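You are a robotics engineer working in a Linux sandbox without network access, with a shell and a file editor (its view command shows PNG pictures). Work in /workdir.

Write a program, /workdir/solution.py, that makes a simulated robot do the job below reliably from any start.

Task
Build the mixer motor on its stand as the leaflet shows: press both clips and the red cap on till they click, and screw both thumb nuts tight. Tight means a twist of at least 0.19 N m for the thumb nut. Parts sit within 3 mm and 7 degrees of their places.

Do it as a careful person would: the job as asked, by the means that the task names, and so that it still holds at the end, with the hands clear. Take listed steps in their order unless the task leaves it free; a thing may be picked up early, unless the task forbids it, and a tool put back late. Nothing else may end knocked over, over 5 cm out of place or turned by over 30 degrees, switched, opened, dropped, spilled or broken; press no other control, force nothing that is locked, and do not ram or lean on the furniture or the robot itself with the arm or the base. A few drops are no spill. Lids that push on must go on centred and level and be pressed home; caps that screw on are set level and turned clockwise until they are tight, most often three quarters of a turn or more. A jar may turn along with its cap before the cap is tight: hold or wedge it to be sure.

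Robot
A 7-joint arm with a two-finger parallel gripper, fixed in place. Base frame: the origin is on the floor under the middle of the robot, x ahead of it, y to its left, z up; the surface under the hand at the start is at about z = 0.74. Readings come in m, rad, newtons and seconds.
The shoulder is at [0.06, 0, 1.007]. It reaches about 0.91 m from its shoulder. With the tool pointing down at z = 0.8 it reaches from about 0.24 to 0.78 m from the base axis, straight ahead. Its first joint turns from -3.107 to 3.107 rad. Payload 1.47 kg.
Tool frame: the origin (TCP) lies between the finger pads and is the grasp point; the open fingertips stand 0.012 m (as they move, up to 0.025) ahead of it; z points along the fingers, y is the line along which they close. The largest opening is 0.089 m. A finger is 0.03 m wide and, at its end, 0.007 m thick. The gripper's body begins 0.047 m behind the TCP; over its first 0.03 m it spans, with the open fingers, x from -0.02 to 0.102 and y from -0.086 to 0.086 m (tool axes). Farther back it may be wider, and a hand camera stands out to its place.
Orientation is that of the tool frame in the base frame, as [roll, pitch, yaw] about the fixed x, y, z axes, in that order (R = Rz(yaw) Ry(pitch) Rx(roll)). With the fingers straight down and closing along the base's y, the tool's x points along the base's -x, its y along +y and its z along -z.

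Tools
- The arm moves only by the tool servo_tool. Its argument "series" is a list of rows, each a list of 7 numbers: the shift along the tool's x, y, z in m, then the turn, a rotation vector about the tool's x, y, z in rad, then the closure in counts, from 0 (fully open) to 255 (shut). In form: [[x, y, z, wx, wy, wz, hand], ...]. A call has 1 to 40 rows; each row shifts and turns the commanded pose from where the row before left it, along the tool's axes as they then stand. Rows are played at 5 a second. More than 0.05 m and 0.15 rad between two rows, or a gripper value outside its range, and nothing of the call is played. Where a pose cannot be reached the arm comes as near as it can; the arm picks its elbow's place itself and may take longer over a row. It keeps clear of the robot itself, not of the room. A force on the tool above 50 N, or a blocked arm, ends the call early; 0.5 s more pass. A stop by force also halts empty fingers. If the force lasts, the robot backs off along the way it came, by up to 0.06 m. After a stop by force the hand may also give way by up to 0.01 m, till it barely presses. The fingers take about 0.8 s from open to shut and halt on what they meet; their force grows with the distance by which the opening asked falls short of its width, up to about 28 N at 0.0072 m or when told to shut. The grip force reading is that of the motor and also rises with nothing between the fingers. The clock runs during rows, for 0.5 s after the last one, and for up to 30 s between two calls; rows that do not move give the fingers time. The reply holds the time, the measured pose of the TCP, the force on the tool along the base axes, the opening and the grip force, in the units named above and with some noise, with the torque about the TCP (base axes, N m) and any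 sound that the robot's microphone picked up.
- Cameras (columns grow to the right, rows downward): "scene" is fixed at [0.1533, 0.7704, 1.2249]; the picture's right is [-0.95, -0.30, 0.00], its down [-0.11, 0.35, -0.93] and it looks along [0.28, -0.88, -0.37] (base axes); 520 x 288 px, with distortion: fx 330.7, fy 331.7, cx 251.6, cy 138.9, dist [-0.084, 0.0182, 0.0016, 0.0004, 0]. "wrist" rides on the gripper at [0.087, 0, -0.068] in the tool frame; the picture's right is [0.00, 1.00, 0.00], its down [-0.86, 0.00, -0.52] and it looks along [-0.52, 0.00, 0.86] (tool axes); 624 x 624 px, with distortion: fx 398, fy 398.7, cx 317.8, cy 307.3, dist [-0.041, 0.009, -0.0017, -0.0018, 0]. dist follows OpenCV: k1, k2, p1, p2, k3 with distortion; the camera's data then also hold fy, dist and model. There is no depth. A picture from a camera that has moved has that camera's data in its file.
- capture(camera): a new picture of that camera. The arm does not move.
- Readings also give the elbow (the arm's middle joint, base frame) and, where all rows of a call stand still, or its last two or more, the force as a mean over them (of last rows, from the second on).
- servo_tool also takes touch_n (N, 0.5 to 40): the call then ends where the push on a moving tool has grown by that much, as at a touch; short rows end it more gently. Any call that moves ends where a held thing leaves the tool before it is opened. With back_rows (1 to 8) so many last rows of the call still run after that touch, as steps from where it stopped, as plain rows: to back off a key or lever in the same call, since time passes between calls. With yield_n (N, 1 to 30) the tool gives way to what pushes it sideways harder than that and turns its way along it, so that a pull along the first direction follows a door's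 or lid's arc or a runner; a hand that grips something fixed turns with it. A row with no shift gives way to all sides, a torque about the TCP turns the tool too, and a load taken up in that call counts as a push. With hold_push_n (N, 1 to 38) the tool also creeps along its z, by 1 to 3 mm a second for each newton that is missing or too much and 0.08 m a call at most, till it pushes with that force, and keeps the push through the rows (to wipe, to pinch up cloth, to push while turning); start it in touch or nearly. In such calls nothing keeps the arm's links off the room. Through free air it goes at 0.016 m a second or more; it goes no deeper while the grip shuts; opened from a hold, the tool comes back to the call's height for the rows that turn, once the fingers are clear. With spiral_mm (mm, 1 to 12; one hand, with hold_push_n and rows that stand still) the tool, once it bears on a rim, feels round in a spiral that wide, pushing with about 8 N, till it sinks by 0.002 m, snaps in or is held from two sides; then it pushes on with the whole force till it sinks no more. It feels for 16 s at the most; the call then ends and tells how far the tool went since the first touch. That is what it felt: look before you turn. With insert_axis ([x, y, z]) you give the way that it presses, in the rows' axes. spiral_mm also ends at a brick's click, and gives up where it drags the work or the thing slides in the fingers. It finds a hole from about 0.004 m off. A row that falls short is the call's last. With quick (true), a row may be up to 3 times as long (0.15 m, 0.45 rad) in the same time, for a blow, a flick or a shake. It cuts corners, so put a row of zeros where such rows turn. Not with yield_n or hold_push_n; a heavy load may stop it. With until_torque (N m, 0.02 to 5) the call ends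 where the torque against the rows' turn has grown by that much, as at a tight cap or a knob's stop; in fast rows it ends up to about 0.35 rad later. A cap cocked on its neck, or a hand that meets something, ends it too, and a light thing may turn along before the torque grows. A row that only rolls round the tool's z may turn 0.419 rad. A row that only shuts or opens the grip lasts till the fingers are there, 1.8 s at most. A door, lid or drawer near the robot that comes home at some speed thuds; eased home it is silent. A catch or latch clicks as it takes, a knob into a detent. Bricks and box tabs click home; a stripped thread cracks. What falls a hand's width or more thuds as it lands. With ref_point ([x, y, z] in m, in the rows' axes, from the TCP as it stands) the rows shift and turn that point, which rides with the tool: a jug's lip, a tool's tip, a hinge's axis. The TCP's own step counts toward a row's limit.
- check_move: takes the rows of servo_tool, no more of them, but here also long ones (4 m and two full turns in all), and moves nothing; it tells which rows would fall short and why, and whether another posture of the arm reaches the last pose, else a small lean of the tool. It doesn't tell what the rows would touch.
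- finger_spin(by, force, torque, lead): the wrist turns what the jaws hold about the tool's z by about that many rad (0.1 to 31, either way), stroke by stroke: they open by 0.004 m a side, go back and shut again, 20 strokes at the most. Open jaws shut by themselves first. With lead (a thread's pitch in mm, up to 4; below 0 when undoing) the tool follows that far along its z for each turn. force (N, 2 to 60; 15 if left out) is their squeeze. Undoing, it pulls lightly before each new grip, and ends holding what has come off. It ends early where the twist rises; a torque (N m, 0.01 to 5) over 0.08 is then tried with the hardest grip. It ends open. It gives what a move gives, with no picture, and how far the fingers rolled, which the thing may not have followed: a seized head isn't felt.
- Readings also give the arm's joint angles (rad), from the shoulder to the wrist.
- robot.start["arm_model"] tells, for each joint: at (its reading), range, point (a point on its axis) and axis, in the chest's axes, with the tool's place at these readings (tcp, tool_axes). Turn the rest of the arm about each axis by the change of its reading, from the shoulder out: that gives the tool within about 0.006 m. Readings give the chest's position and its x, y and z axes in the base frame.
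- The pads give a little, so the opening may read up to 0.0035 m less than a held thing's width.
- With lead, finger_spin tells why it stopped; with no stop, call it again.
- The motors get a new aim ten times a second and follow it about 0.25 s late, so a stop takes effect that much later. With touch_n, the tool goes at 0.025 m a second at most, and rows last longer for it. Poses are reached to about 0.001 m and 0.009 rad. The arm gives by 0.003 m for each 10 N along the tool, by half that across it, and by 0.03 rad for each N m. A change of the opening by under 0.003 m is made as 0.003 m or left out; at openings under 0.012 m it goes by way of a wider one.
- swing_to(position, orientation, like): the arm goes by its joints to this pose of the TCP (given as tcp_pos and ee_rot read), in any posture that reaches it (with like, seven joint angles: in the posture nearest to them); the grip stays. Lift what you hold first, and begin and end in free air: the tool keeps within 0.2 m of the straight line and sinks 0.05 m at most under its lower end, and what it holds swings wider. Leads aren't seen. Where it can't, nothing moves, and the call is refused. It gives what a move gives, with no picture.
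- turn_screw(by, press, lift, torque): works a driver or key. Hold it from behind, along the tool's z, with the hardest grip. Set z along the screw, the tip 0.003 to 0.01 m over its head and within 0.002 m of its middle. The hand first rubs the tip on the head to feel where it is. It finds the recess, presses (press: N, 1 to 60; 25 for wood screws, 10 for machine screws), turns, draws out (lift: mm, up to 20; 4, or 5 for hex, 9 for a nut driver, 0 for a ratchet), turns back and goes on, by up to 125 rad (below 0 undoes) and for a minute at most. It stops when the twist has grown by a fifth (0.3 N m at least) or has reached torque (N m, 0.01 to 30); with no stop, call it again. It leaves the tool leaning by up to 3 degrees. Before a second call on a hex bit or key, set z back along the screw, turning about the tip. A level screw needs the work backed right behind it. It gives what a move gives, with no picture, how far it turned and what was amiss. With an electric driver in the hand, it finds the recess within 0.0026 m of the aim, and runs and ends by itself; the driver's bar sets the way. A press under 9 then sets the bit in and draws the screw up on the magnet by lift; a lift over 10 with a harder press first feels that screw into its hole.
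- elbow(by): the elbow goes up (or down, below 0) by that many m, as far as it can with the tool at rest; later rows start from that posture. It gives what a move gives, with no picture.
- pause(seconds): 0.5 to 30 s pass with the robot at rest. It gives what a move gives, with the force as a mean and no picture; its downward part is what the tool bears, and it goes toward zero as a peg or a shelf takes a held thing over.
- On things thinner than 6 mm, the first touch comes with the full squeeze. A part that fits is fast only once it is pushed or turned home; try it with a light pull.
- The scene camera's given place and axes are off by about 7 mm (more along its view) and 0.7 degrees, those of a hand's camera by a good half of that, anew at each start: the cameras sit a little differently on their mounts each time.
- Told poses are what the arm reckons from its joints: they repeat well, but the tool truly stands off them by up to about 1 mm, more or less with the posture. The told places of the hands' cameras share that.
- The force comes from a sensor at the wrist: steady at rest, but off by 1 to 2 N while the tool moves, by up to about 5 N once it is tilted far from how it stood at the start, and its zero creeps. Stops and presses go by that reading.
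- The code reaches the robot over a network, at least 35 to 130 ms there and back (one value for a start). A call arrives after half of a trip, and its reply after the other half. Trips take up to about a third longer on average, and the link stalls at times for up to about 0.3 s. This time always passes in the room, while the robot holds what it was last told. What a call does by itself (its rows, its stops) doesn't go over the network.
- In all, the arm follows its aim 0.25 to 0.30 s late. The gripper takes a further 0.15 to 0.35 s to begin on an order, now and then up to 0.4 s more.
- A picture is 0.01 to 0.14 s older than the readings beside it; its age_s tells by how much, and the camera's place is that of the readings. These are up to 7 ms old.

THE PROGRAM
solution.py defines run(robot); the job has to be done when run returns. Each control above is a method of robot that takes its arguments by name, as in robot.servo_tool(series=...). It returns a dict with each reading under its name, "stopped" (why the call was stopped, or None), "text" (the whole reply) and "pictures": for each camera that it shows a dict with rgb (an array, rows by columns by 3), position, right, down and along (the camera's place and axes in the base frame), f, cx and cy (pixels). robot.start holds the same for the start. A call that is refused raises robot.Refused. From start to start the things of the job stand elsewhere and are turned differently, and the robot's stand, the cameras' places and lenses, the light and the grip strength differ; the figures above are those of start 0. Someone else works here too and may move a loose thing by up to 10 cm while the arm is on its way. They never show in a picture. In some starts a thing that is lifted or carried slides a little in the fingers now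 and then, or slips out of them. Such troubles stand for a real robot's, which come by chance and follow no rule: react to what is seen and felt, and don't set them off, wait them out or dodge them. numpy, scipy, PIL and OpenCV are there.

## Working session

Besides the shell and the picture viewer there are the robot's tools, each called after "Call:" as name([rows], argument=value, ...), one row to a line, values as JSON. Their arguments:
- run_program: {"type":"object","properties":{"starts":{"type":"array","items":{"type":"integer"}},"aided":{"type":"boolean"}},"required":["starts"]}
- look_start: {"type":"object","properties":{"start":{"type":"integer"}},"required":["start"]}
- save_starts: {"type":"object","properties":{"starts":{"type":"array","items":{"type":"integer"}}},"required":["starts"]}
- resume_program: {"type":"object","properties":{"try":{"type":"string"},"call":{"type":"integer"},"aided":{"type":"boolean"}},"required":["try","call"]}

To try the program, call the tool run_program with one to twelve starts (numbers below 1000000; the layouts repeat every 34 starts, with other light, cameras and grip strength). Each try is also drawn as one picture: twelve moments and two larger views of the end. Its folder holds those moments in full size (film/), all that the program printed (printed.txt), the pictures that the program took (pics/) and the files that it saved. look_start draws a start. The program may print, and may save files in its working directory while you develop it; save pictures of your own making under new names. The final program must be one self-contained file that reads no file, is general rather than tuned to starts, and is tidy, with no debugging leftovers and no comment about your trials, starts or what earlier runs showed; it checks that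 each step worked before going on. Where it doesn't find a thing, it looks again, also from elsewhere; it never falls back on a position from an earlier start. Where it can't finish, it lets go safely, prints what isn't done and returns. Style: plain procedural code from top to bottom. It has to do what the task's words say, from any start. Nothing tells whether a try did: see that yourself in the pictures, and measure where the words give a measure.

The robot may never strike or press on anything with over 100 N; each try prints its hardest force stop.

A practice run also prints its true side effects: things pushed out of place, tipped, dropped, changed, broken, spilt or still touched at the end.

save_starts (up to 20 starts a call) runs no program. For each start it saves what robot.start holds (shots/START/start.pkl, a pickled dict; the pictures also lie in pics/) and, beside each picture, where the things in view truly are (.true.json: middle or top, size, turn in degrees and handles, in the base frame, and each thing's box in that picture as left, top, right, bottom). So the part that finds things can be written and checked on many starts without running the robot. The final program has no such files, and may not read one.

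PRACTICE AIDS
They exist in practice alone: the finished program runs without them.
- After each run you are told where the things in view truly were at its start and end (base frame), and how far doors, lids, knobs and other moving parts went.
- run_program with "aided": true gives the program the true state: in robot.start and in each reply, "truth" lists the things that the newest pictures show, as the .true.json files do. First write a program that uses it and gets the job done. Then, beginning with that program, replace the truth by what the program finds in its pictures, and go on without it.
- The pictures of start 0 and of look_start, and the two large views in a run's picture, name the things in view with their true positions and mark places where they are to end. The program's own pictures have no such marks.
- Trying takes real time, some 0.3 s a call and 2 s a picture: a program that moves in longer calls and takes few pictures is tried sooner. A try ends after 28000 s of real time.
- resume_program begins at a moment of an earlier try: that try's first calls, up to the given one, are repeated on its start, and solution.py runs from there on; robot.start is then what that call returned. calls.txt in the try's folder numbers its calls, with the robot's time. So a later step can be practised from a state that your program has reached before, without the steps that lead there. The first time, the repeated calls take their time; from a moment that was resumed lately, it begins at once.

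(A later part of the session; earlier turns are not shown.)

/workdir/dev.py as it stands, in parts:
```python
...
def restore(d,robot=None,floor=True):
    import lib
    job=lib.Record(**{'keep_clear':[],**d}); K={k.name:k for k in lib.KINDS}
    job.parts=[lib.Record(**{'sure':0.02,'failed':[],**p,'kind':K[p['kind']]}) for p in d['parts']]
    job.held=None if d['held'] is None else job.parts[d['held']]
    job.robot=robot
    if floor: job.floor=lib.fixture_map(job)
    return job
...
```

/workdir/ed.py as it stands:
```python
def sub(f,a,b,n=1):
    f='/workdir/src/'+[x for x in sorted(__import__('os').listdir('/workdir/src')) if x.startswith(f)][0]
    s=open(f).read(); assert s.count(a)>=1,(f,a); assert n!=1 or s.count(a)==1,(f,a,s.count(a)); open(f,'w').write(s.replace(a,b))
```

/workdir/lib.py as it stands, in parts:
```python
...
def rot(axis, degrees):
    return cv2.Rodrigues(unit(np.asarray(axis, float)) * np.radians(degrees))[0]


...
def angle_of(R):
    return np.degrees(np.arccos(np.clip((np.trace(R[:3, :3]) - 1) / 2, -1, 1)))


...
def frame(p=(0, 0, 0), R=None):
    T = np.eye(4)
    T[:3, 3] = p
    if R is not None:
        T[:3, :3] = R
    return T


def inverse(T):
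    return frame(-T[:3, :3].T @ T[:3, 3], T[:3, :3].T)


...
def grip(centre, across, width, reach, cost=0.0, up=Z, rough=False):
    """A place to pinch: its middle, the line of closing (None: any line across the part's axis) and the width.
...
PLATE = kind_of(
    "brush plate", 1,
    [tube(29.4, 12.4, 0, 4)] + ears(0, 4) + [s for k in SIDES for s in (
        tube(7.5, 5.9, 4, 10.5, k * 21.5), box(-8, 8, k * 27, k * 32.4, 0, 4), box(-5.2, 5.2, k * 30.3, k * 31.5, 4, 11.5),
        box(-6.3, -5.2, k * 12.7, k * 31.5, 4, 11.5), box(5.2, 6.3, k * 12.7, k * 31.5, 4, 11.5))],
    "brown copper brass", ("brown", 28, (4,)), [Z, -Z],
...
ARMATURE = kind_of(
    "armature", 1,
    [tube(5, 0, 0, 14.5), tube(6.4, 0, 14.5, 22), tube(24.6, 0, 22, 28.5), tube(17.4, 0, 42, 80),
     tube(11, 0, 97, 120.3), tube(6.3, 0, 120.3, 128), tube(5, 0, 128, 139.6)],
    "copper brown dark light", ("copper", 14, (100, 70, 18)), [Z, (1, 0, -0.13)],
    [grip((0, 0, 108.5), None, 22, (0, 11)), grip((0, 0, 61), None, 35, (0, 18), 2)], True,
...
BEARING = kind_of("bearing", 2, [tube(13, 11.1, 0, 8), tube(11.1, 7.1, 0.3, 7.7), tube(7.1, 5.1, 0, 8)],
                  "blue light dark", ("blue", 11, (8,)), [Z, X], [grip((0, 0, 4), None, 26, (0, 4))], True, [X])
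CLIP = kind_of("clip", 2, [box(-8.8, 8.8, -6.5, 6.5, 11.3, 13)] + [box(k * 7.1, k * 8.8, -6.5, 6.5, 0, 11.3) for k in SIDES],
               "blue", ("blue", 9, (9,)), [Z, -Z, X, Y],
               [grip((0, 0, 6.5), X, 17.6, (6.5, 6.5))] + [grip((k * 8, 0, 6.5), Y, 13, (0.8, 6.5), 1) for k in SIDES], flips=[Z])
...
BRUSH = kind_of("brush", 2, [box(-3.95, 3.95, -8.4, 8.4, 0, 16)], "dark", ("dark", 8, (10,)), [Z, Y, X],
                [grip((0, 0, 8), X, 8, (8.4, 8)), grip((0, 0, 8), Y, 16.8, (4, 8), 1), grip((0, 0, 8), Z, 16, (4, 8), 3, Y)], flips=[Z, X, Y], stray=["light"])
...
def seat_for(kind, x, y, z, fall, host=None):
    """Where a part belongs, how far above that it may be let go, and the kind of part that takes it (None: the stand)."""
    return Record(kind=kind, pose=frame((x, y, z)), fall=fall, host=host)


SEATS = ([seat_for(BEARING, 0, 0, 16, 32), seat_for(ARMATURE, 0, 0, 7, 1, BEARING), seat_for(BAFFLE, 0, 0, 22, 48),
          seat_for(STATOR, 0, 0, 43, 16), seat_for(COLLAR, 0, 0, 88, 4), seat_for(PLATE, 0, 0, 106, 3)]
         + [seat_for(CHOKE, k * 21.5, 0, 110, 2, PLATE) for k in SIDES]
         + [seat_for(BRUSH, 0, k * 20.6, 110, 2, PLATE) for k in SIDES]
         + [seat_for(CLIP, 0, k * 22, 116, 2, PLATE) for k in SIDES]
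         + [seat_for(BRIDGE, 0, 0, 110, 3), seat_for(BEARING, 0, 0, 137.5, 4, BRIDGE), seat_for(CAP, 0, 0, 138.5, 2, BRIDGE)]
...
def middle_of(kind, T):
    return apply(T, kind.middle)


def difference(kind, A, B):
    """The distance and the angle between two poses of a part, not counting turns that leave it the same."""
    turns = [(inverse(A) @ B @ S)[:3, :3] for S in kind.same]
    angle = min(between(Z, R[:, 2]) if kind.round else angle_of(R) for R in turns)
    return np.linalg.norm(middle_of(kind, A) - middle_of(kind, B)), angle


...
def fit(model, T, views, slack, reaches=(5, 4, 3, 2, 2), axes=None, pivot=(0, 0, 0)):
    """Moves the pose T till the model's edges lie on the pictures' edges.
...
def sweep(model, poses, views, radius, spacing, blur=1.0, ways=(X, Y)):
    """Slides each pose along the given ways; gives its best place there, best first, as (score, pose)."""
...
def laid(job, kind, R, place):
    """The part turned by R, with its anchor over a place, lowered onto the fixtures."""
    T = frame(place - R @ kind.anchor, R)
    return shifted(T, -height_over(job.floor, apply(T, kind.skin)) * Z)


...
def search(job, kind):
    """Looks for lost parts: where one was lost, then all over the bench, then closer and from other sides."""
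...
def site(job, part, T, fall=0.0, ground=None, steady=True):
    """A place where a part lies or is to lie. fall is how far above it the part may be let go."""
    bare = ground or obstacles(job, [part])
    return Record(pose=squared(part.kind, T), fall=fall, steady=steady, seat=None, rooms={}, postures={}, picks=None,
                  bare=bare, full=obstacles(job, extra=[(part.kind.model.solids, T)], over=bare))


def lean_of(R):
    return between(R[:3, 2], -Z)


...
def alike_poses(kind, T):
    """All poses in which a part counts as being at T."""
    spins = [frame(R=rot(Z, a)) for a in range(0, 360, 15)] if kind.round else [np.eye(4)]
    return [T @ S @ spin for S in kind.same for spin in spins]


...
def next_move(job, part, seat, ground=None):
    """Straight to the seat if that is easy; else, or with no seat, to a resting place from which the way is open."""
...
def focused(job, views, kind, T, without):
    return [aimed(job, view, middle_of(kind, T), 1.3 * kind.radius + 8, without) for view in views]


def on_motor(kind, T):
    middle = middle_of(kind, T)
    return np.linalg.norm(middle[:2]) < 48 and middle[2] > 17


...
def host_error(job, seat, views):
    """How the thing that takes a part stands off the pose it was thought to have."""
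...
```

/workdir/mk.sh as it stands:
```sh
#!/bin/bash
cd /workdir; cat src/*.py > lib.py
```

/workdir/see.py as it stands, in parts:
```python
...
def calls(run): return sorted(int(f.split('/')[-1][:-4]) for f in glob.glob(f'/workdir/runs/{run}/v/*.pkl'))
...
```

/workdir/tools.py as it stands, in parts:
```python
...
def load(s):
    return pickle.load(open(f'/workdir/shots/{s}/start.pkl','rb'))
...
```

```bash
cd /workdir
sed -n '/checkpoint 6/,/checkpoint 13/p' runs/027_start154/printed.txt | grep -v "refit\|host\|weigh\|resync" | cut -c1-130 | head -90
```

```text
== checkpoint 6 at call 167
[167 256s] PLAN choke 2.02 w 10.6 lean 0 0 lift 0.0 seat
[176 268s] grip 10.9 10.6 27.4 [-0.6  0.1  0.2] [-0.49 -0.34 -0.1 ]
[183 276s] hold 0.59 0.0 [-0.63  0.01 -0.47] [0.13 0.  ] T[2.8,-0.7,2.2] tilt1
[185 280s] set 4.77 True [0.01 0.7 ] [-21.5    0.68 116.26]
[186 281s] yield 4.77 True [0.11 0.6 ] [-0.7  0.2  0.2]
[191 285s] hold 0.54 0.61 [-0.    0.1  -0.18] [0.12 0.03] T[2.8,-0.8,2.1] tilt1
[193 288s] set 5.52 True [0.06 0.41] [-21.49   0.67 116.72]
[194 289s] yield 5.42 True [0.46 0.81] [-0.5  0.3  0.2]
   [195] servo_tool {'the tool went since the first touch': [-0.0025, 0.0046, -0.0066], 'stopped in row 3': 'it sank and bears aga
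[195 300s] spiral [-3.94 -0.99 -1.38] [-1.   0.4  1.9]
[200 304s] inspect 0.47 0.58 [1.24 0.01 6.52] 0.38 true T[-0.6,-0.,,1.5]
[212 318s] press False 8.4 [-3.7 -0.2 12.8] [ 0.37  0.92 -0.75]
[217 321s] inspect 0.47 0.57 [ 1.06 -0.54  1.99] 3.12 true T[-0.6,-0.,,1.5]
== checkpoint 7 at call 217
[217 321s] PLAN choke 2.35 w 10.6 lean 0 0 lift 0.0 seat
[226 338s] grip 10.5 10.6 27.8 [-0.6  0.1  0.1] [ 0.12 -0.32  0.12]
[233 348s] hold 0.56 0.0 [-0.82  0.04 -0.42] [ 0.02 -0.02] T[0.7,-0.6,-0.3]
[235 351s] set 8.69 True [0.15 0.13] [ 21.37   0.34 118.41]
[236 352s] yield 8.49 True [0.95 0.73] [-0.5  0.  -0.4]
[242 357s] hold 0.55 0.58 [-0.12  0.18 -0.07] [ 0.02 -0.07] T[1.3,-0.4,0.6] tilt1
[244 361s] set 0.26 True [-0.46  0.1 ] [ 20.96  -0.16 110.98]
[249 365s] inspect 0.52 0.55 [ 1.76 -0.07  8.22] 1.62 true T[0.4,-0.,,1.5]
== checkpoint 8 at call 249
[249 365s] PLAN brush 2.88 w 8 lean 0 0 lift 0.0 seat
[258 377s] grip 8.1 8 28.0 [-0.5  0.3  0.6] [ 0.06 -0.01 -0.43]
[265 382s] hold 0.81 0.0 [0.06 0.07 0.26] [0.01 0.04] T[0.6,0.4,-0.2] tilt1
[267 386s] set 0.73 True [0.23 0.2 ] [  0.42 -20.48 111.68]
[272 390s] inspect 0.66 0.78 [ 0.11 -1.42 -0.69] 6.34 true T[0.9,0.6,1.5]
[285 405s] press False 9.2 [-4.4  0.3 13.4] [0.52 0.73 0.1 ]
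[290 408s] inspect 0.54 0.67 [-0.13 -1.27  1.1 ] 5.82 true T[-0.1,-0.4,1.5]
== checkpoint 9 at call 290
[290 408s] PLAN brush 3.24 w 8 lean 0 0 lift 0.0 seat
[299 421s] grip 8.1 8 28.1 [-0.9  0.1  0.2] [ 0.27 -0.34 -0.4 ]
[307 431s] hold 0.6 0.0 [-0.18  0.39  0.08] [-0.01 -0.04] T[0.1,1.,0.1]
[309 435s] set -0.7 True [-0.4  0.3] [  0.2   20.92 111.01]
[314 439s] inspect 0.65 0.69 [-0.24 -0.29  0.57] 3.03 true T[0.9,0.4,1.5]
== checkpoint 10 at call 314
[314 439s] PLAN clip 4.18 w 17.6 lean 20 22 lift 0.0 seat
[324 451s] grip 17.7 17.6 27.8 [2.4 0.1 0.7] [0.23 1.65 0.93]
[331 461s] hold 0.64 0.0 [0.39 0.07 0.19] [-0.17 -0.03] T[-0.3,-3.1,0.,] tilt1
[333 464s] set 1.17 True [ 0.09 -0.02] [  0.8  -21.11 118.26]
[355 483s] press False 19.6 [-8.5  2.2 25.5] [ 0.79  2.58 -1.5 ]
[362 489s] inspect 0.24 0.3 [-0.36  0.01  0.2 ] 4.89 true T[1.9,-3.,,1.,] tilt17
Trying again: the clip is not in its place.
[369 501s] find clip [0.2 0.  0.3 0.  0. ] []
[376 512s] find clip [0.   0.12 0.   0.12 0.18] []
[389 527s] find clip [0.23 0.24 0.  ] []
[389 527s] PLAN clip 2.05 w 17.6 lean 0 0 lift 0.0 seat
[398 541s] grip 17.7 17.6 28.1 [-0.7  0.1  0.3] [ 0.02 -0.52  0.38]
[405 548s] hold 0.57 0.0 [ 0.28 -0.06  0.25] [ 0.   -0.03] T[0.6,0.4,-0.5]
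[407 550s] set 11.86 True [-0.22  0.07] [ -0.62 -22.45 127.95]
[408 551s] yield 11.56 True [0.68 0.97] [0.  0.6 0.7]
[413 555s] hold 0.55 0.58 [-0.08  0.03  0.08] [-0.01 -0.01] T[-0.,,0.4,-0.4]
[415 558s] set 11.84 True [-0.5  -0.45] [ -0.9  -22.93 128.17]
[416 559s] yield 11.24 True [1.   0.85] [-0.4  0.5  0.9]
   [417] servo_tool {'the tool went since the first touch': [0.0017, 0.0002, -0.0002]}
[417 576s] spiral [ 1.    2.75 10.64] [-2.3 -1.6  5.9]
[424 582s] hold 0.58 0.6 [-0.5   0.1  -0.22] [-0.01  0.03] T[0.,1.1,0.1] tilt1
[426 584s] set 10.97 True [-0.12  0.27] [ -0.6  -22.28 127.58]
[427 585s] yield 10.57 True [0.28 1.17] [-0.6  0.3  0.4]
   [428] servo_tool {'the tool went since the first touch': [0.0005, 0.0024, 0.0003]}
[428 603s] spiral [-1.62  3.18 10.67] [-1.8 -3.4  7.7]
Trying again: the clip does not go to its place.
[445 626s] find clip [0.79 0.   0.   0.   0.   0.  ] [[-251.0, 22.0, 16.0]]
[457 641s] find clip [0.2  0.36] []
[457 641s] PLAN clip 2.48 w 17.6 lean 0 0 lift 0.0 seat
Trying again: the clip is no longer where it was.
[471 665s] find clip [0.79 0.   0.   0.   0.   0.  ] [[-339.0, 6.0, 16.0]]
[483 679s] find clip [0.15] []
[483 679s] PLAN clip 3.32 w 17.6 lean 10 10 lift 0.0 seat
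[492 694s] grip 17.7 17.6 27.7 [-0.4  0.3  0.3] [-0.13 -0.2  -0.05]
[498 701s] hold 0.59 0.0 [0.6  0.04 0.24] [-0.18  0.05] T[0.,1.,0.4]
[500 703s] set 10.56 True [0.95 0.01] [  0.59 -22.03 128.37]
[501 704s] yield 10.86 True [0.65 0.71] [-0.5  0.3  0.1]
[505 707s] hold 0.61 0.62 [-0.04  0.03  0.03] [-0.11  0.04] T[0.1,1.3,0.1]
[507 710s] set 10.74 True [-0.1   0.51] [ -0.44 -21.57 128.39]
[508 711s] yield 10.84 True [0.   1.11] [-0.9  0.1  0.6]
   [509] servo_tool {'the tool went since the first touch': [0.002, 0.001, -0.0009]}
[509 728s] spiral [-0.8   3.81  9.94] [-0.9 -1.3  5.5]
[516 734s] hold 0.6 0.6 [-0.18  0.02 -0.08] [-0.08  0.03] T[0.6,1.5,0.4]
[518 737s] set 13.87 True [ 0.12 -0.38] [ -0.24 -22.56 130.36]
[519 738s] yield 11.77 True [0.32 0.72] [-0.8  0.1  0.4]
   [520] servo_tool {'the tool went since the first touch': [-0.0012, 0.0019, -0.0015]}
[520 755s] spiral [-1.68  0.12  9.97] [-4.1  2.1  7.8]
Trying again: the clip does not go to its place.
[537 778s] find clip [0.78 0.   0.   0.  ] [[-339.0, 6.0, 17.0]]
[549 791s] find clip [0.14 0.  ] []
[549 791s] PLAN clip 3.22 w 17.6 lean 10 10 lift 0.0 seat
[558 806s] grip 17.7 17.6 27.6 [-0.5  0.   0.1] [ 0.57  0.62 -0.16]
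```

```bash
cd /workdir && cat > t53.py <<'EOF'
import glob,re,numpy as np,collections
D=collections.defaultdict(list)
for f in sorted(glob.glob('runs/02[2467]_start*/printed.txt')):
    seat=None; L=open(f).read().split('\n')
    for i,l in enumerate(L):
        if m:=re.match(r'== checkpoint (\d+)',l): seat=int(m[1])
        if '] inspect' in l:
            w=l.split('inspect')[1].split()
            D[seat].append((float(w[0]),float(w[1]),f.split('/')[1][1:].replace('_start','/'),l.split('true')[1].strip()))
for s,v in sorted(D.items()):
    v.sort(); print(s,len(v),'median',v[len(v)//2][0],' | '.join(f'{a}/{b} {c} {d}' for a,b,c,d in v[:3]))
EOF
python t53.py; sed -n '/^def fit/,/^def best_pose/p' src/30_vision.py | head -90
```

```text
0 51 median 0.77 0.32/0.86 27/148 T[1.6,-3.,,5.,] tilt19 | 0.33/0.8 27/148 T[1.6,-3.,,5.,] tilt19 | 0.37/0.5 27/148 T[1.6,-3.,,5.,] tilt19
1 48 median 0.48 0.3/0.31 27/148 T[3.7,-3.7,1.2] tilt5 | 0.4/0.42 24/60 T[0.1,-0.4,0.6] | 0.42/0.42 22/20 T[-0.5,0.5,0.3]
2 53 median 0.7 0.45/0.72 27/148 T[0.2,-0.2,7.,] tilt1 | 0.46/0.75 27/148 T[0.2,-0.2,8.,] tilt1 | 0.48/0.7 27/148 T[0.2,-0.2,7.,] tilt1
3 47 median 0.66 0.5/0.57 26/109 T[-0.1,-0.4,-0.6] | 0.59/0.6 24/53 T[-0.4,0.2,-0.,] | 0.6/0.6 22/20 T[0.3,1.2,0.1]
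4 47 median 0.75 0.56/0.58 27/154 T[-0.1,-0.,,0.5] | 0.62/0.62 22/20 T[0.3,-0.2,0.1] | 0.64/0.65 27/155 T[0.4,-0.6,1.,]
5 47 median 0.6 0.46/0.62 26/133 T[0.7,-1.,-0.5] | 0.49/0.68 26/137 T[-0.8,0.1,0.1] | 0.49/0.71 22/12 T[0.,0.4,0.6]
6 48 median 0.55 0.31/0.55 27/150 T[-0.1,1.2,1.5] | 0.45/0.5 24/60 T[0.3,-0.4,1.4] | 0.46/0.51 26/110 T[0.5,0.3,1.1]
7 45 median 0.56 0.28/0.67 24/60 T[-0.2,-0.5,1.4] | 0.44/0.5 24/60 T[0.5,0.2,1.4] | 0.45/0.5 24/53 T[0.,-0.5,1.,]
8 45 median 0.7 0.54/0.6 26/137 T[0.6,0.9,0.9] tilt180 | 0.54/0.67 27/154 T[-0.1,-0.4,1.5] | 0.6/0.65 22/13 T[-0.4,1.4,1.4]
9 43 median 0.74 0.59/0.59 24/60 T[0.8,0.9,1.4] | 0.64/0.69 24/64 T[0.9,-0.3,1.,] | 0.65/0.65 22/15 T[-0.3,0.1,0.3]
10 45 median 0.65 0.24/0.3 27/154 T[1.9,-3.,,1.,] tilt17 | 0.58/0.59 27/153 T[-0.5,0.5,1.,] | 0.59/0.59 24/53 T[0.3,0.3,0.5]
11 45 median 0.64 0.55/0.57 24/53 T[0.3,-1.3,0.5] | 0.57/0.6 24/61 T[-0.1,-0.7,0.6] | 0.57/0.6 24/64 T[0.2,0.4,0.5]
12 41 median 0.67 0.56/0.57 27/154 T[-0.1,-0.,,1.,] | 0.6/0.61 24/53 T[0.3,-0.5,0.5] | 0.62/0.63 27/139 T[-0.4,-0.6,0.2]
13 41 median 0.75 0.63/0.69 27/153 T[0.3,0.5,4.,] tilt9 | 0.67/0.68 22/18 T[0.3,0.5,0.3] | 0.69/0.69 27/145 T[-0.3,-0.3,0.5]
14 85 median 0.74 0.57/0.58 22/15 T[-0.3,-0.6,-0.7] | 0.59/0.61 22/21 T[-0.9,0.5,-0.2] | 0.61/0.61 22/21 T[-0.9,0.5,-0.2]
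15 39 median 0.71 0.66/0.67 24/60 T[0.6,0.3,0.9] | 0.67/0.68 22/12 T[-0.2,0.5,0.8] | 0.67/0.68 26/134 T[-1.2,-0.8,0.5]
16 40 median 0.69 0.58/0.59 24/61 T[-0.6,-0.6,0.6] | 0.6/0.61 22/16 T[-0.,,0.8,1.6] | 0.61/0.62 24/53 T[0.5,-0.6,0.5]
def fit(model, T, views, slack, reaches=(5, 4, 3, 2, 2), axes=None, pivot=(0, 0, 0)):
    """Moves the pose T till the model's edges lie on the pictures' edges.

    slack is the doubt in T: three shifts and three turns about the pivot, along `axes` if these are given.
    Returns the pose and the share of the edge points that found an edge.
    """
    both = np.kron(np.eye(2), np.eye(3) if axes is None else axes)
    prior = both @ np.diag(3 / np.maximum(np.array(slack, float), 1e-3) ** 2) @ both.T
    moved, match, edges = np.zeros(6), 0.0, []
    for turn, reach in enumerate(reaches):
        if turn % 2 == 0:
            edges = [(view, *seen_edges(model, T, view)) for view in views]
        found = [edge_equations(view, T @ frame(pivot), P - pivot, W, reach) for view, P, W in edges if len(P)]
        if not found:
            return T, 0.0
        J, offset, sure = (np.concatenate(column) for column in zip(*found))
        step = np.zeros(6)
        for width in (0.6, 0.4, 0.3):
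            weight = sure / (1 + ((offset - J @ step) / (width * reach)) ** 2) ** 2
            step = np.linalg.solve(J.T * weight @ J + prior, J.T * weight @ offset - prior @ moved)
        T, moved = nudged(T @ frame(pivot), step) @ inverse(frame(pivot)), moved + step
        match = np.sum(sure * np.exp(-0.5 * ((offset - J @ step) / 0.8) ** 2)) / (len(sure) + 5)
    return T, match


def edge_field(view, blur):
    """For each pixel, how clearly an edge runs there and (as a doubled angle) which way it faces."""
    if blur in view.fields:
        return view.fields[blur]
    gx, gy = (cv2.Sobel(view.tone, cv2.CV_32F, dx, 1 - dx, scale=0.125) for dx in (1, 0))
    xx, yy, xy = (gx * gx).mean(-1), (gy * gy).mean(-1), (gx * gy).mean(-1)
    field = cv2.GaussianBlur(np.dstack([xx - yy, 2 * xy]) / (xx + yy + 6.0 ** 2)[..., None], (0, 0), blur)
    return view.fields.setdefault(blur, field.view(np.complex64)[..., 0])


def sweep(model, poses, views, radius, spacing, blur=1.0, ways=(X, Y)):
    """Slides each pose along the given ways; gives its best place there, best first, as (score, pose)."""
    line = np.arange(-radius, radius + spacing / 2, spacing)
    grid = np.array(list(itertools.product(line, repeat=len(ways)))) @ np.array(ways)
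    grid = grid[np.linalg.norm(grid, axis=1) <= radius + 0.1]
    fields = [edge_field(view, blur) for view in views]
    found = []
    for T in poses:
        score, count = np.zeros(len(grid)), 20
        for view, field in zip(views, fields):
            P, W = seen_edges(model, T, view)
            if len(P) < 8:
                continue
            skip = len(P) // 120 + 1
            pixels, normals = edge_pixels(view, T, P[::skip], W[::skip])
            middle = apply(T, P.mean(0))
            at = np.rint(pixels + (project(view, middle + grid) - project(view, middle))[:, None]).astype(np.int32)
            values = field[at[..., 1].clip(0, field.shape[0] - 1), at[..., 0].clip(0, field.shape[1] - 1)]
            score += skip * (values @ (normals[:, 0] - 1j * normals[:, 1]).astype(np.complex64) ** 2).real
            count += len(P)
        found.append((score.max() / count, shifted(T, grid[score.argmax()])))
    return sorted(found, key=lambda pair: -pair[0])


def plan_view(view, image, low, high, z, cell):
    """The picture laid flat on the level z, and the place of each of its cells."""
    x, y = np.meshgrid(np.arange(low[0], high[0], cell), np.arange(low[1], high[1], cell))
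    places = np.dstack([x, y, z + 0 * x])
    pixels = project(view, places)
    return sample(image, pixels), places, in_picture(view, pixels)


def find_stand(view, shoulder):
    """Finds the stand by its bright disc, then by all of its edges."""
    x, y = np.meshgrid(np.arange(-42, 43, 2.0), np.arange(-42, 43, 2.0))
    r = np.hypot(x, y)
    disc, round_it = (r > 16) & (r < 30), (r > 34) & (r < 42)
    kernel = (disc / disc.sum() - round_it / round_it.sum()).astype(np.float32)
    below = view.pose[:2, 3]
    flat, places, valid = plan_view(view, view.tone.min(-1), below - 500, below + 500, 20, 2.0)
    glow = cv2.filter2D(flat, -1, kernel) * cv2.erode(valid.astype(np.uint8), np.ones((45, 45)))
    peaks = (glow == cv2.dilate(glow, np.ones((25, 25)))) & (glow > 10)
    best = (None, 0.0)
    for place in places[peaks][np.argsort(-glow[peaks])[:6]]:
        poses = [frame(place - 20 * Z, rot(Z, heading(place - shoulder) - 90 + yaw)) for yaw in range(-90, 90, 3)]
        T = sweep(STAND, poses, [view], 6, 1.5)[0][1]
        best = max(best, fit(STAND, T, [view], (5, 5, 2, 0, 0, 4), (3, 3, 2, 2)), key=lambda pair: pair[1])
    return best
```

```bash
cd /workdir && sed -n '/^\[558/,/checkpoint 12/p' runs/027_start154/printed.txt | grep -v "refit\|host\|weigh\|resync\|hold\|yield\|servo_tool" | cut -c1-130 | head -40; sed -n '/^\[314/,/^\[333/p' runs/027_start154/printed.txt | cut -c1-150; cat see.py | head -30; ls runs/027_start154/v | sort -n | awk '$1+0>316 && $1+0<366' | tr '\n' ' '
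```

```text
[558 806s] grip 17.7 17.6 27.6 [-0.5  0.   0.1] [ 0.57  0.62 -0.16]
[568 818s] set 12.76 True [0.99 0.28] [  1.09 -21.83 129.1 ]
[576 826s] set 11.27 True [-0.65  0.49] [ -0.5  -21.45 128.28]
[578 842s] spiral [-1.15 -2.71 10.77] [-2.8 -0.2  7.3]
[585 849s] set 11.44 True [-0.24 -0.25] [ -0.22 -22.28 128.03]
[587 867s] spiral [ 0.26 -0.25 11.04] [0.8 4.  7.5]
Trying again: the clip does not go to its place.
[603 889s] find clip [0.77 0.   0.  ] [[-339.0, 5.0, 16.0]]
[615 903s] find clip [0.23 0.21 0.   0.  ] []
[615 903s] PLAN clip 2.36 w 17.6 lean 0 0 lift 0.0 seat
[624 917s] grip 17.7 17.6 27.9 [-0.7 -0.1  0.4] [-0.01  0.86 -0.5 ]
[633 929s] set 12.33 True [ 0.5  -0.11] [  0.2  -22.27 129.37]
[642 939s] set 12.45 True [-0.28  0.87] [ -0.44 -21.25 128.95]
[644 957s] spiral [-0.18 -0.33 11.25] [0.3 2.  6.7]
[655 968s] set 10.6 True [-0.41 -0.29] [ -0.3  -22.22 127.99]
[657 986s] spiral [-3.51 -1.58  9.8 ] [-0.1 -2.8  4.3]
Trying again: the clip does not go to its place.
[674 1013s] find clip [0.79 0.   0.   0.  ] [[-340.0, 5.0, 16.0]]
[686 1028s] find clip [0.22 0.29 0.   0.  ] []
[692 1039s] find clip [0.2 0.  0.  0.  0. ] []
[692 1039s] PLAN clip 4.27 w 17.6 lean 20 20 lift 0.0 seat
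[703 1057s] grip 17.7 17.6 27.8 [-0.6  0.   0.2] [-0.94  0.2  -0.11]
[713 1070s] set 11.95 True [-0.46 -0.15] [ -1.14 -21.9  129.22]
[721 1077s] set 11.64 True [-0.71 -0.25] [ -1.44 -22.11 128.85]
[723 1086s] spiral [ 0.89 -0.75 11.84] [-1.  -0.2  1.5]
[724 1087s] press True 2.0 [-0.6  0.1  0.8] [0.1 0.5 0. ]
[731 1093s] inspect 0.69 0.68 [0.03 0.53 0.22] 1.36 true T[-1.1,1.,,1.,]
== checkpoint 11 at call 731
[744 1108s] find clip [0.69] [[119.0, -85.0, 7.0]]
[744 1108s] PLAN clip 14.67 w 17.6 lean 60 30 lift 0.61 seat
[753 1125s] grip 17.7 17.6 27.9 [-0.9  0.2  1. ] [ 0.26 -0.1  -0.12]
[763 1140s] set 1.17 True [0.38 0.19] [ -0.16  21.67 118.57]
[773 1148s] press True 10.0 [-3.3  1.1 14.9] [ 0.38  0.99 -1.3 ]
[779 1154s] inspect 0.59 0.6 [ 0.06 -1.04  0.07] 1.41 true T[-0.1,-1.,,1.,]
== checkpoint 12 at call 779
[314 439s] host 0.65 [ 0.62 -0.26  1.74] -0.17
[314 439s] inspect 0.65 0.69 [-0.24 -0.29  0.57] 3.03 true T[0.9,0.4,1.5]
== checkpoint 10 at call 314
[314 439s] PLAN clip 4.18 w 17.6 lean 20 22 lift 0.0 seat
[318 444s] refit 0.76 [2.35 1.89] [-55.91  34.1   12.39] 0.0 T[-2.2,-0.1,0.1]
[321 446s] refit 0.7 [1.44 2.01] [-56.69  33.65  12.9 ] 0.0 T[-1.4,0.3,-0.4]
[324 451s] grip 17.7 17.6 27.8 [2.4 0.1 0.7] [0.23 1.65 0.93]
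[331 461s] hold 0.64 0.0 [0.39 0.07 0.19] [-0.17 -0.03] T[-0.3,-3.1,0.,] tilt1
[331 461s] host 0.59 [0.63 0.87 1.07] 0.21
[333 464s] set 1.17 True [ 0.09 -0.02] [  0.8  -21.11 118.26]
"""see.py run call[:what[:half]] ...  -> tmp/see.png ; what = kind name prefix (last fitted/held), 'stand', or 'raw'"""
from lib import *; from tools import *; from measure import overlay; import dev,sys,glob
def get(run,n):
    d=pickle.load(open(f'/workdir/runs/{run}/v/{n}.pkl','rb')); j=d.pop('job'); job=dev.restore(j); v=dev.fat(d); return job,v
def calls(run): return sorted(int(f.split('/')[-1][:-4]) for f in glob.glob(f'/workdir/runs/{run}/v/*.pkl'))
if __name__=='__main__':
    ims=[]; run=sys.argv[1]; size=400
    for a in sys.argv[2:]:
        if '_start' in a: run=a; continue
        a=a.split(':'); job,v=get(run,int(a[0])); what=a[1] if len(a)>1 else 'raw'
        if what=='raw': ims.append(cv2.resize(v.rgb,(size,size),interpolation=cv2.INTER_AREA)); continue
        plain=what.endswith('-'); what=what.rstrip('-')
        if what=='stand': m,T,c,r=STAND,np.eye(4),70*Z,90; w=[STAND]
        else:
            P=[p for p in job.parts if what in p.kind.name and p.pose is not None]
            pose=lambda p: v.tool@job.in_hand if p is job.held else p.pose
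            p=min(P,key=lambda p: np.linalg.norm(middle_of(p.kind,pose(p))-apply(v.tool,(0,0,40)))); m,T=p.kind.model,pose(p); c,r=middle_of(p.kind,T),p.kind.radius; w=[p]
        half=float(a[2]) if len(a)>2 else r*1.25
        v2=aimed(job,v,c,1.3*r+8,w); h=half*398/np.linalg.norm(c-v.pose[:3,3])
        if plain:
            k=size/(2*h); o=project(v,c)-h; ims.append(cv2.warpAffine(v.rgb,np.array([[k,0,-k*o[0]],[0,k,-k*o[1]]]),(size,size),flags=cv2.INTER_CUBIC))
        else: ims.append(overlay(v2,[(m,T)],project(v,c),h,size))
    montage(ims,min(len(ims),3),'/workdir/tmp/see.png')
318.pkl 321.pkl 328.pkl 331.pkl 360.pkl 362.pkl 
```

```bash
cd /workdir && OMP_NUM_THREADS=1 python see.py 027_start154 318:clip:22 321:clip:22 331:clip:22 360:plate-:45 362:plate-:45 027_start148 74:stand-:60 && sed -n '/^\[322\]/,/^\[325\]/p' runs/027_start154/log.txt | cut -c1-200
```

```text
[322] servo_tool 1  t=447.5 rt=825 p=[0.591, -0.006, 0.8008] F=[-0.7, 0.3, 0.3] M=[-0.04, -0.09, 0.03] w=0.0288 g=0.0 q=[0.152, 0.503, -0.04, 1.874, -0.436, 0.925, -1.004] 
[323] servo_tool 1 {'touch_n': 3.0} t=449.3 rt=826 p=[0.5907, -0.0063, 0.7709] F=[-0.6, 0.4, -0.1] M=[-0.05, -0.1, 0.04] w=0.0288 g=0.0 q=[0.154, 0.56, -0.047, 1.878, -0.452, 0.866, -0.976] 
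[324] servo_tool 1  t=450.8 rt=827 p=[0.5923, -0.0064, 0.7722] F=[2.4, 0.1, 0.7] M=[-0.06, -0.19, 0.04] w=0.0177 g=27.8 q=[0.154, 0.559, -0.047, 1.878, -0.454, 0.862, -0.974] {'mean force': [0.89, 0.1
[325] servo_tool 3  t=452.2 rt=829 p=[0.5904, -0.0067, 0.8117] F=[-0.9, 0.2, -0.1] M=[-0.05, -0.12, 0.05] w=0.0177 g=28.1 q=[0.148, 0.482, -0.035, 1.871, -0.431, 0.946, -1.012] 
```

View /workdir/tmp/see.png

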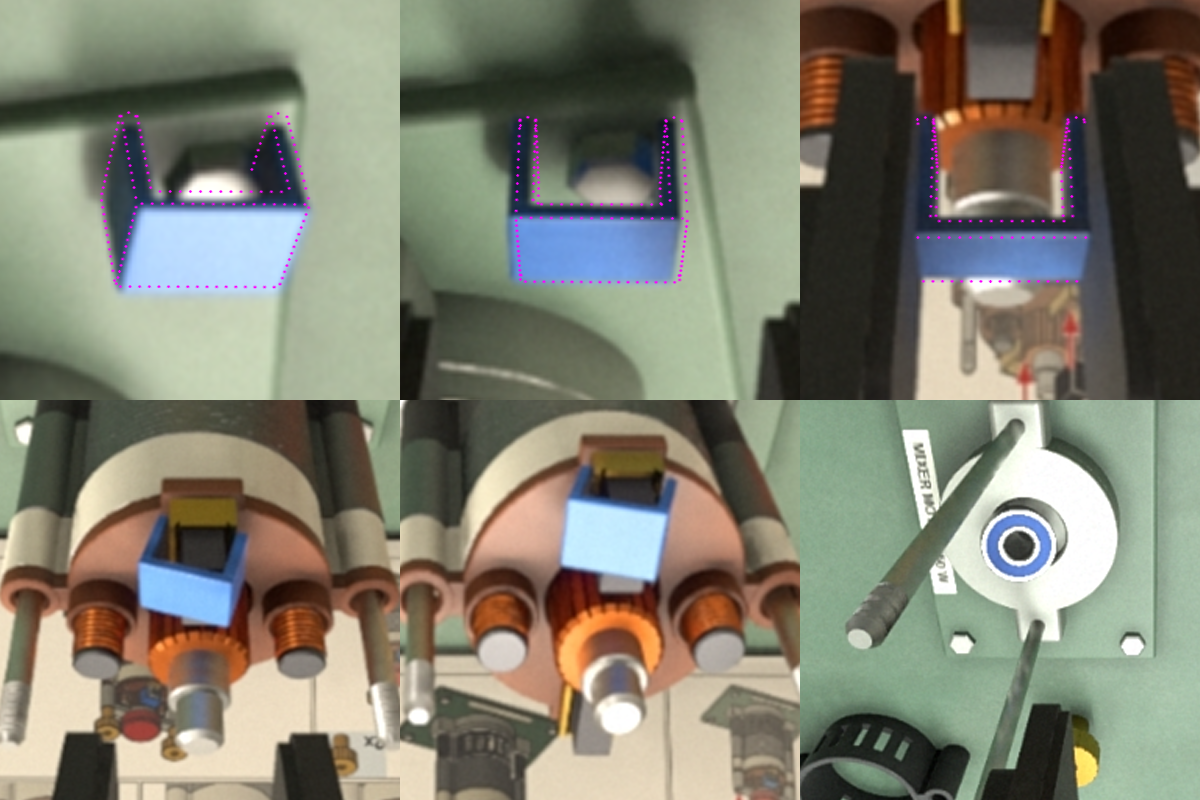

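```bash
cd /workdir && sed -n '/checkpoint 11/,/checkpoint 12/p' runs/027_start139/printed.txt | grep -v "weigh\|resync\|servo_tool" | cut -c1-140 | head -50; grep -h "press " runs/02[2467]_start*/printed.txt | awk '{print $4, $5}' | sort | uniq -c | sort -k2,2 -k3n | awk '{printf "%s×%s@%s  ", $1,$2,$3}'
```

```text
== checkpoint 11 at call 317
[317 455s] PLAN clip 2.29 w 17.6 lean 0 0 lift 0.0 seat
[321 459s] refit 0.68 [2.29 1.26] [-126.04 -163.4     4.94] 1.09 T[-0.3,-2.2,0.7]
[324 462s] refit 0.67 [0.73 0.07] [-126.46 -164.27    6.77] 0.0 T[0.1,-1.3,-1.1]
[327 466s] grip 17.6 17.6 28.6 [-0.1 -0.2  0. ] [-0.42  0.18 -0.3 ]
[334 477s] hold 0.48 0.0 [-0.48  0.18  0.22] [ 0.2  -0.07] T[-0.2,0.8,-0.1] tilt1
[334 477s] host 0.45 [-0.04 -0.14  0.92] 0.43
[336 481s] set -1.05 True [0.24 0.44] [  0.01  22.39 115.84]
[357 499s] press False 18.8 [-3.6 -2.5 24.9] [-0.06  4.24 -0.9 ]
[364 504s] host 0.64 [ 0.26 -0.5   1.48] 0.08
[364 504s] inspect 0.66 0.66 [-0.36  1.19 -0.26] 0.7 true T[-0.4,0.4,-0.8]
[400 538s] press False 27.6 [-3.9 -4.4 38.5] [-0.8  7.4 -1.5]
[405 542s] host 0.64 [-0.14 -0.58  1.14] 0.16
[405 542s] inspect 0.63 0.64 [-0.12  1.   -0.55] 1.93 true T[-0.4,0.4,-0.8]
[441 575s] press False 27.6 [-4.  -4.7 38.5] [-0.9  7.2 -1.5]
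[447 581s] host 0.64 [-0.44 -0.61  1.27] 0.23
[447 581s] inspect 0.64 0.66 [ 0.35  1.7  -0.46] 1.22 true T[-0.4,1.4,-0.8]
[483 614s] press False 27.6 [-2.9 -4.1 37.6] [-0.6  7.3 -1.7]
[485 616s] PLAN clip 1.22 w 17.6 lean 0 0 lift 0.0 seat
[488 619s] refit 0.68 [1.86 1.83] [ -0.55  23.31 121.3 ] 1.53 T[0.1,0.1,0.4]
[491 622s] refit 0.62 [1.94 0.43] [ -0.36  23.89 122.7 ] 0.13 T[-0.,-0.5,-1.,]
[494 626s] grip 17.6 17.6 27.7 [-0.1  0.   0. ] [ 0.29 -0.15 -0.14]
[500 631s] hold 0.48 0.0 [-0.66  0.12  0.22] [0.18 0.01] T[-0.8,0.8,-0.6]
[500 631s] host 0.66 [-0.13 -0.59  1.39] -0.58
[502 634s] set 0.21 True [-0.03 -0.58] [  0.08  20.83 117.6 ]
[512 642s] press True 10.0 [-7.1 -1.8 14. ] [-0.83 -0.68 -1.2 ]
[518 647s] host 0.67 [0.09 0.03 1.09] -0.01
[518 647s] inspect 0.66 0.68 [ 0.05 -1.17 -0.33] 1.12 true T[-0.4,-1.6,0.2]
== checkpoint 12 at call 518
1×False@8.4  1×False@9.2  1×False@10.0  57×False@13.2  1×False@15.6  2×False@18.8  1×False@19.6  1×False@20.4  4×False@27.6  3×True@2.0  4×True@6.0  10×True@6.8  3×True@7.6  13×True@8.4  16×True@9.2  31×True@10.0  27×True@10.8  9×True@11.6  5×True@12.4  3×True@13.2  
```

```bash
cd /workdir && cat > t54.py <<'EOF'
import glob,re,numpy as np,collections
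D=collections.defaultdict(list); H=collections.defaultdict(list)
def T(l):
    m=re.search(r'T\[(.*?)\]',l)
    return m and np.array([float(x) for x in m[1].split(',') if x])
for f in sorted(glob.glob('runs/02[2467]_start*/printed.txt')):
    seat=None; R={}
    for l in open(f):
        if m:=re.match(r'== checkpoint (\d+)',l): seat=int(m[1])
        if '] inspect' in l and T(l) is not None and np.abs(T(l)).max()<4: R[seat]=T(l)
        if '] hold' in l and T(l) is not None and np.abs(T(l)).max()<4: H[seat].append(T(l))
    for s,t in R.items(): D[s].append(t)
    if 10 in R and 11 in R: D[99].append((R[11]-R[10])/2)
    if 8 in R and 9 in R: D[98].append((R[9]-R[8])/2)
    if 6 in R and 7 in R: D[97].append((R[7]-R[6])/2)
for s,v in sorted(D.items()): print(s,len(v),np.mean(v,0).round(2),np.std(v,0).round(2),'| hold',*([np.mean(H[s],0).round(2),np.std(H[s],0).round(2)] if H[s] else []))
EOF
python t54.py
```

```text
0 46 [-0.16 -0.05  1.04] [0.7  0.6  0.44] | hold [ 0.07 -0.06 -0.74] [0.69 0.64 0.61]
1 47 [-0.17 -0.02  0.26] [0.87 0.83 0.45] | hold [-0.2   0.15 -0.2 ] [0.77 0.61 0.95]
2 46 [-0.21 -0.14  0.04] [0.76 0.65 0.44] | hold [ 0.09 -0.17 -0.39] [0.75 0.54 0.63]
3 46 [-0.15  0.25  0.04] [0.65 0.63 0.44] | hold [-0.01 -0.03 -0.71] [0.66 0.55 0.73]
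4 46 [-0.08 -0.06  0.04] [0.6  0.58 0.44] | hold [ 0.02 -0.01 -0.43] [0.64 0.61 0.42]
5 46 [-0.2   0.17  0.28] [0.61 0.63 0.44] | hold [-0.14 -0.07 -1.31] [0.63 0.58 0.51]
6 46 [-0.    0.12  1.04] [0.7  0.58 0.44] | hold [ 0.07 -0.05 -0.38] [1.   0.6  0.72]
7 43 [-0.09  0.08  1.05] [0.57 0.49 0.4 ] | hold [ 0.01 -0.04 -0.6 ] [0.86 0.64 0.65]
8 43 [-0.05  0.4   1.05] [0.63 0.63 0.4 ] | hold [ 0.13  0.21 -0.42] [0.64 0.67 0.61]
9 42 [0.02 0.13 1.07] [0.6  0.55 0.38] | hold [-0.07  0.33 -0.36] [0.53 0.74 0.6 ]
10 42 [-0.12  0.66  0.57] [0.57 0.54 0.38] | hold [ 0.03  0.16 -0.17] [0.54 1.01 0.69]
11 40 [-0.04 -0.62  0.55] [0.56 0.74 0.38] | hold [-0.09  0.49 -0.21] [0.57 0.75 0.76]
12 40 [-0.14 -0.09  0.55] [0.62 0.55 0.38] | hold [-0.05  0.01 -0.53] [0.59 0.53 0.57]
13 39 [-0.14  0.05  0.54] [0.57 0.65 0.37] | hold [ 0.    0.13 -0.8 ] [0.63 0.51 0.47]
14 25 [-0.06  0.16  0.02] [0.56 0.65 0.31] | hold [0.08 0.3  0.4 ] [0.67 0.54 0.56]
15 39 [-0.07 -0.04  0.55] [0.6  0.58 0.38] | hold [-0.02 -0.   -0.66] [0.68 0.64 0.53]
16 38 [-0.07 -0.15  0.56] [0.53 0.55 0.37] | hold [ 0.    0.14 -0.68] [0.56 0.65 0.5 ]
97 43 [-0.06 -0.02  0.  ] [0.27 0.27 0.  ] | hold
98 42 [ 0.03 -0.14  0.  ] [0.25 0.3  0.  ] | hold
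99 40 [ 0.03 -0.63  0.  ] [0.23 0.31 0.  ] | hold
```

```bash
cd /workdir
cat > t55.py <<'EOF'
"""replays the inspections offline with a wider search"""
import glob,re,sys,time,numpy as np,lib,see
from lib import *
lib.say=lambda *a:None
def wide(kind,home,shown):
    tilts=[np.eye(3)]+[rot(rot(Z,a)@X,16) for a in range(0,360,45)]
    starts=[home@frame(kind.middle+up*Z,R)@frame(-kind.middle) for R in tilts for up in (0,3,6,10)]
    return max((fit(kind.model,S,shown,(1.5,1.5,2,6,6,4),(4,3,2,2,2),pivot=kind.middle) for _,S in sweep(kind.model,starts,shown,4,0.7)[:5]),key=lambda p:p[1])
for run in sys.argv[1:]:
    C=see.calls(run); seatno=None
    for l in open(f'runs/{run}/printed.txt'):
        if m:=re.match(r'== checkpoint (\d+)',l): seatno=int(m[1])
        if '] inspect' in l:
            n=int(re.match(r'\[(\d+)',l)[1]); seat=SEATS[seatno]; kind=seat.kind
            job,v2=see.get(run,n); prev=max(c for c in C if c<n); views=[see.get(run,prev)[1],v2] if n-prev<6 else [v2]
            part=min((p for p in job.parts if p.kind is kind and not p.fitted and p.pose is not None),key=lambda p:difference(kind,p.pose,seat.pose)[0])
            error=np.eye(4) if kind is ARMATURE else host_error(job,seat,views)
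            home=min(alike_poses(kind,seat.pose),key=lambda T:angle_of(inverse(T)@part.pose)); shown=focused(job,views,kind,home,[part])
            match=fit(kind.model,error@home,shown,(0.7,0.7,1,1,1,1),(4,3,2,2))[1]
            t=time.time(); T,best=wide(kind,error@home,shown); d,a=difference(kind,inverse(error)@T,home)
            if best>match+0.08 or match<0.45: print(run,n,kind.name,'%.2f %.2f'%(match,best),(middle_of(kind,inverse(error)@T)-middle_of(kind,home)).round(1),round(a),'old',*l.split()[3:5],l.split('true')[1].strip(),'%.1fs'%(time.time()-t),flush=True)
EOF
export OMP_NUM_THREADS=1; (python t55.py 027_start{148,154,139,140,145,146} > tmp/a.txt 2>&1 &  python t55.py 027_start{149,150,151,152,153,155} > tmp/b.txt 2>&1; wait); cat tmp/a.txt tmp/b.txt | cut -c1-140
```

```text
027_start148 74 bearing 0.37 0.82 [ 2.1 -3.   5.4] 19 old 0.37 0.5 T[1.6,-3.,,5.,] tilt19 0.2s
027_start148 77 bearing 0.32 0.88 [ 2.1 -3.   5.7] 18 old 0.32 0.86 T[1.6,-3.,,5.,] tilt19 0.2s
027_start148 81 bearing 0.33 0.88 [ 2.1 -2.6  7.1] 19 old 0.33 0.8 T[1.6,-3.,,5.,] tilt19 0.2s
027_start148 122 bearing 0.40 0.56 [-0.1 -1.2  6.9] 17 old 0.4 0.46 T[0.9,-0.9,4.,] tilt16 0.2s
027_start148 199 armature 0.30 0.33 [ 1.3 -2.   3.1] 16 old 0.3 0.31 T[3.7,-3.7,1.2] tilt5 0.3s
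027_start148 222 air baffle 0.50 0.70 [ 0.3 -0.2  9.1] 1 old 0.5 0.7 T[0.2,-0.2,7.,] tilt1 0.3s
027_start148 225 air baffle 0.48 0.70 [ 0.3 -0.1  9.9] 2 old 0.48 0.7 T[0.2,-0.2,7.,] tilt1 0.3s
027_start148 228 air baffle 0.45 0.71 [ 0.2 -0.5 10. ] 1 old 0.45 0.72 T[0.2,-0.2,7.,] tilt1 0.3s
027_start148 254 air baffle 0.46 0.75 [-0.4 -0.2  8.2] 2 old 0.46 0.75 T[0.2,-0.2,8.,] tilt1 0.3s
027_start148 257 air baffle 0.53 0.74 [-0.1 -0.1  8. ] 2 old 0.53 0.74 T[0.2,-0.2,8.,] tilt1 0.3s
027_start148 260 air baffle 0.54 0.72 [ 0.5 -0.3  9.9] 2 old 0.54 0.72 T[0.2,-0.2,8.,] tilt1 0.3s
027_start154 73 armature 0.43 0.44 [0.1 0.5 1.5] 0 old 0.43 0.43 T[-0.1,-0.,,0.7] 0.3s
027_start154 200 choke 0.47 0.58 [ 1.2 -0.   6.5] 0 old 0.47 0.58 T[-0.6,-0.,,1.5] 0.3s
027_start154 217 choke 0.47 0.57 [ 0.5 -0.6  2.4] 3 old 0.47 0.57 T[-0.6,-0.,,1.5] 0.3s
027_start154 272 brush 0.66 0.76 [ 0.1 -1.8 -1.1] 16 old 0.66 0.78 T[0.9,0.6,1.5] 0.3s
027_start154 362 clip 0.24 0.64 [ 1.7 -2.3  0.2] 16 old 0.24 0.3 T[1.9,-3.,,1.,] tilt17 0.3s
027_start139 87 armature 0.45 0.45 [-0.2 -1.  -0.2] 0 old 0.45 0.46 T[-1.4,-0.6,-0.1] 0.4s
027_start139 210 choke 0.47 0.62 [1.2 0.  1.2] 3 old 0.47 0.6 T[0.1,-0.6,0.7] 0.2s
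027_start139 234 choke 0.49 0.62 [1.2 0.6 4.3] 2 old 0.49 0.56 T[-0.9,0.4,0.7] 0.3s
027_start146 71 armature 0.43 0.43 [0.8 0.  0.1] 0 old 0.43 0.43 T[0.6,0.8,0.3] 0.4s
027_start149 215 brush plate 0.56 0.67 [ 0.1 -0.3  2.8] 0 old 0.56 0.67 T[-0.8,-0.6,0.1] 0.6s
027_start150 87 armature 0.43 0.43 [-0.6  0.1 -0.4] 0 old 0.43 0.43 T[-1.1,0.5,0.7] 0.4s
027_start150 206 choke 0.31 0.61 [ 3.3 -0.1  0.6] 2 old 0.31 0.55 T[-0.1,1.2,1.5] 0.3s
027_start151 214 choke 0.51 0.59 [1.  0.4 1.8] 1 old 0.51 0.59 T[0.2,0.,1.1] 0.3s
027_start152 366 clip 0.59 0.68 [-0.1 -0.8 -1.1] 17 old 0.59 0.61 T[0.1,0.4,0.3] 0.3s
027_start153 256 brush 0.65 0.76 [ 0.  -1.6 -0.8] 14 old 0.65 0.76 T[-0.5,0.5,1.5] 0.2s
027_start155 81 armature 0.42 0.41 [ 0.9 -0.3  2.7] 0 old 0.42 0.43 T[1.1,0.1,1.2] 0.4s
```

```bash
cd /workdir && python - <<'EOF'
from ed import sub
sub('20','seat_for(BRUSH, 0, k * 20.6, 110, 2, PLATE)','seat_for(BRUSH, 0, k * 20.5, 110, 2, PLATE)')
sub('20','seat_for(CLIP, 0, k * 22, 116, 2, PLATE)','seat_for(CLIP, 0, k * 21.2, 116, 2, PLATE)')
sub('60','''                        yield site(job, part, pose, 5.0, ground, steady)
''','''                        yield site(job, part, pose, 5.0, ground, steady)
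    if on_motor(kind, T):
        yield from (site(job, part, laid(job, kind, T[:3, :3], spot), 5.0, ground, False) for spot in spots)
''')
sub('60','''    """Places to set a part down on the way, those that leave it nearest to upright first."""''',
'''    """Places to set a part down on the way, those that leave it nearest to upright first.

    A part that sits askew on the motor may also be set down as it is, to settle by itself.
    """''')
EOF
./mk.sh; cat > t56.py <<'EOF'
import pickle,lib,dev,numpy as np,sys,time
from lib import *
for run in sys.argv[1:]:
    job=dev.restore(pickle.load(open(f'runs/{run}/cp_1.pkl','rb'))[1])
    part=next(p for p in job.parts if p.fitted); part.fitted=False; out=[]
    for a in range(0,360,45):
        d=rot(Z,a)@X; R=rot(np.cross(d,Z),18); part.pose=frame(3.4*d+24.3*Z,R)@frame(-BEARING.middle)
        m=next_move(job,part,SEATS[0])
        out.append(m and (round(float(m.cost)),round(lean_of(m.pick)),round(lean_of(m.place)),'seat' if m.goal.seat else 'rest' if m.goal.steady else 'asis','R'*m.grip.rough))
    print(run,out,flush=True)
EOF
export OMP_NUM_THREADS=1; (python t56.py 027_start{148,140,145} > tmp/a.txt 2>&1 &  python t56.py 027_start{153,152,139} > tmp/b.txt 2>&1; wait); cat tmp/a.txt tmp/b.txt | tr -d "'" | cut -c1-300
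```

```text
027_start148 [None, None, None, None, None, None, None, None]
027_start140 [None, None, (17, 50, 32, rest, ), None, None, None, (21, 45, 63, rest, ), None]
027_start145 [None, None, (17, 50, 32, rest, ), None, None, None, (17, 45, 45, asis, ), None]
027_start153 [None, None, (18, 50, 32, rest, ), None, None, None, (18, 45, 45, asis, ), None]
027_start152 [None, None, None, None, None, None, None, None]
027_start139 [None, None, (17, 50, 32, rest, ), None, None, None, (21, 45, 63, rest, ), None]
```

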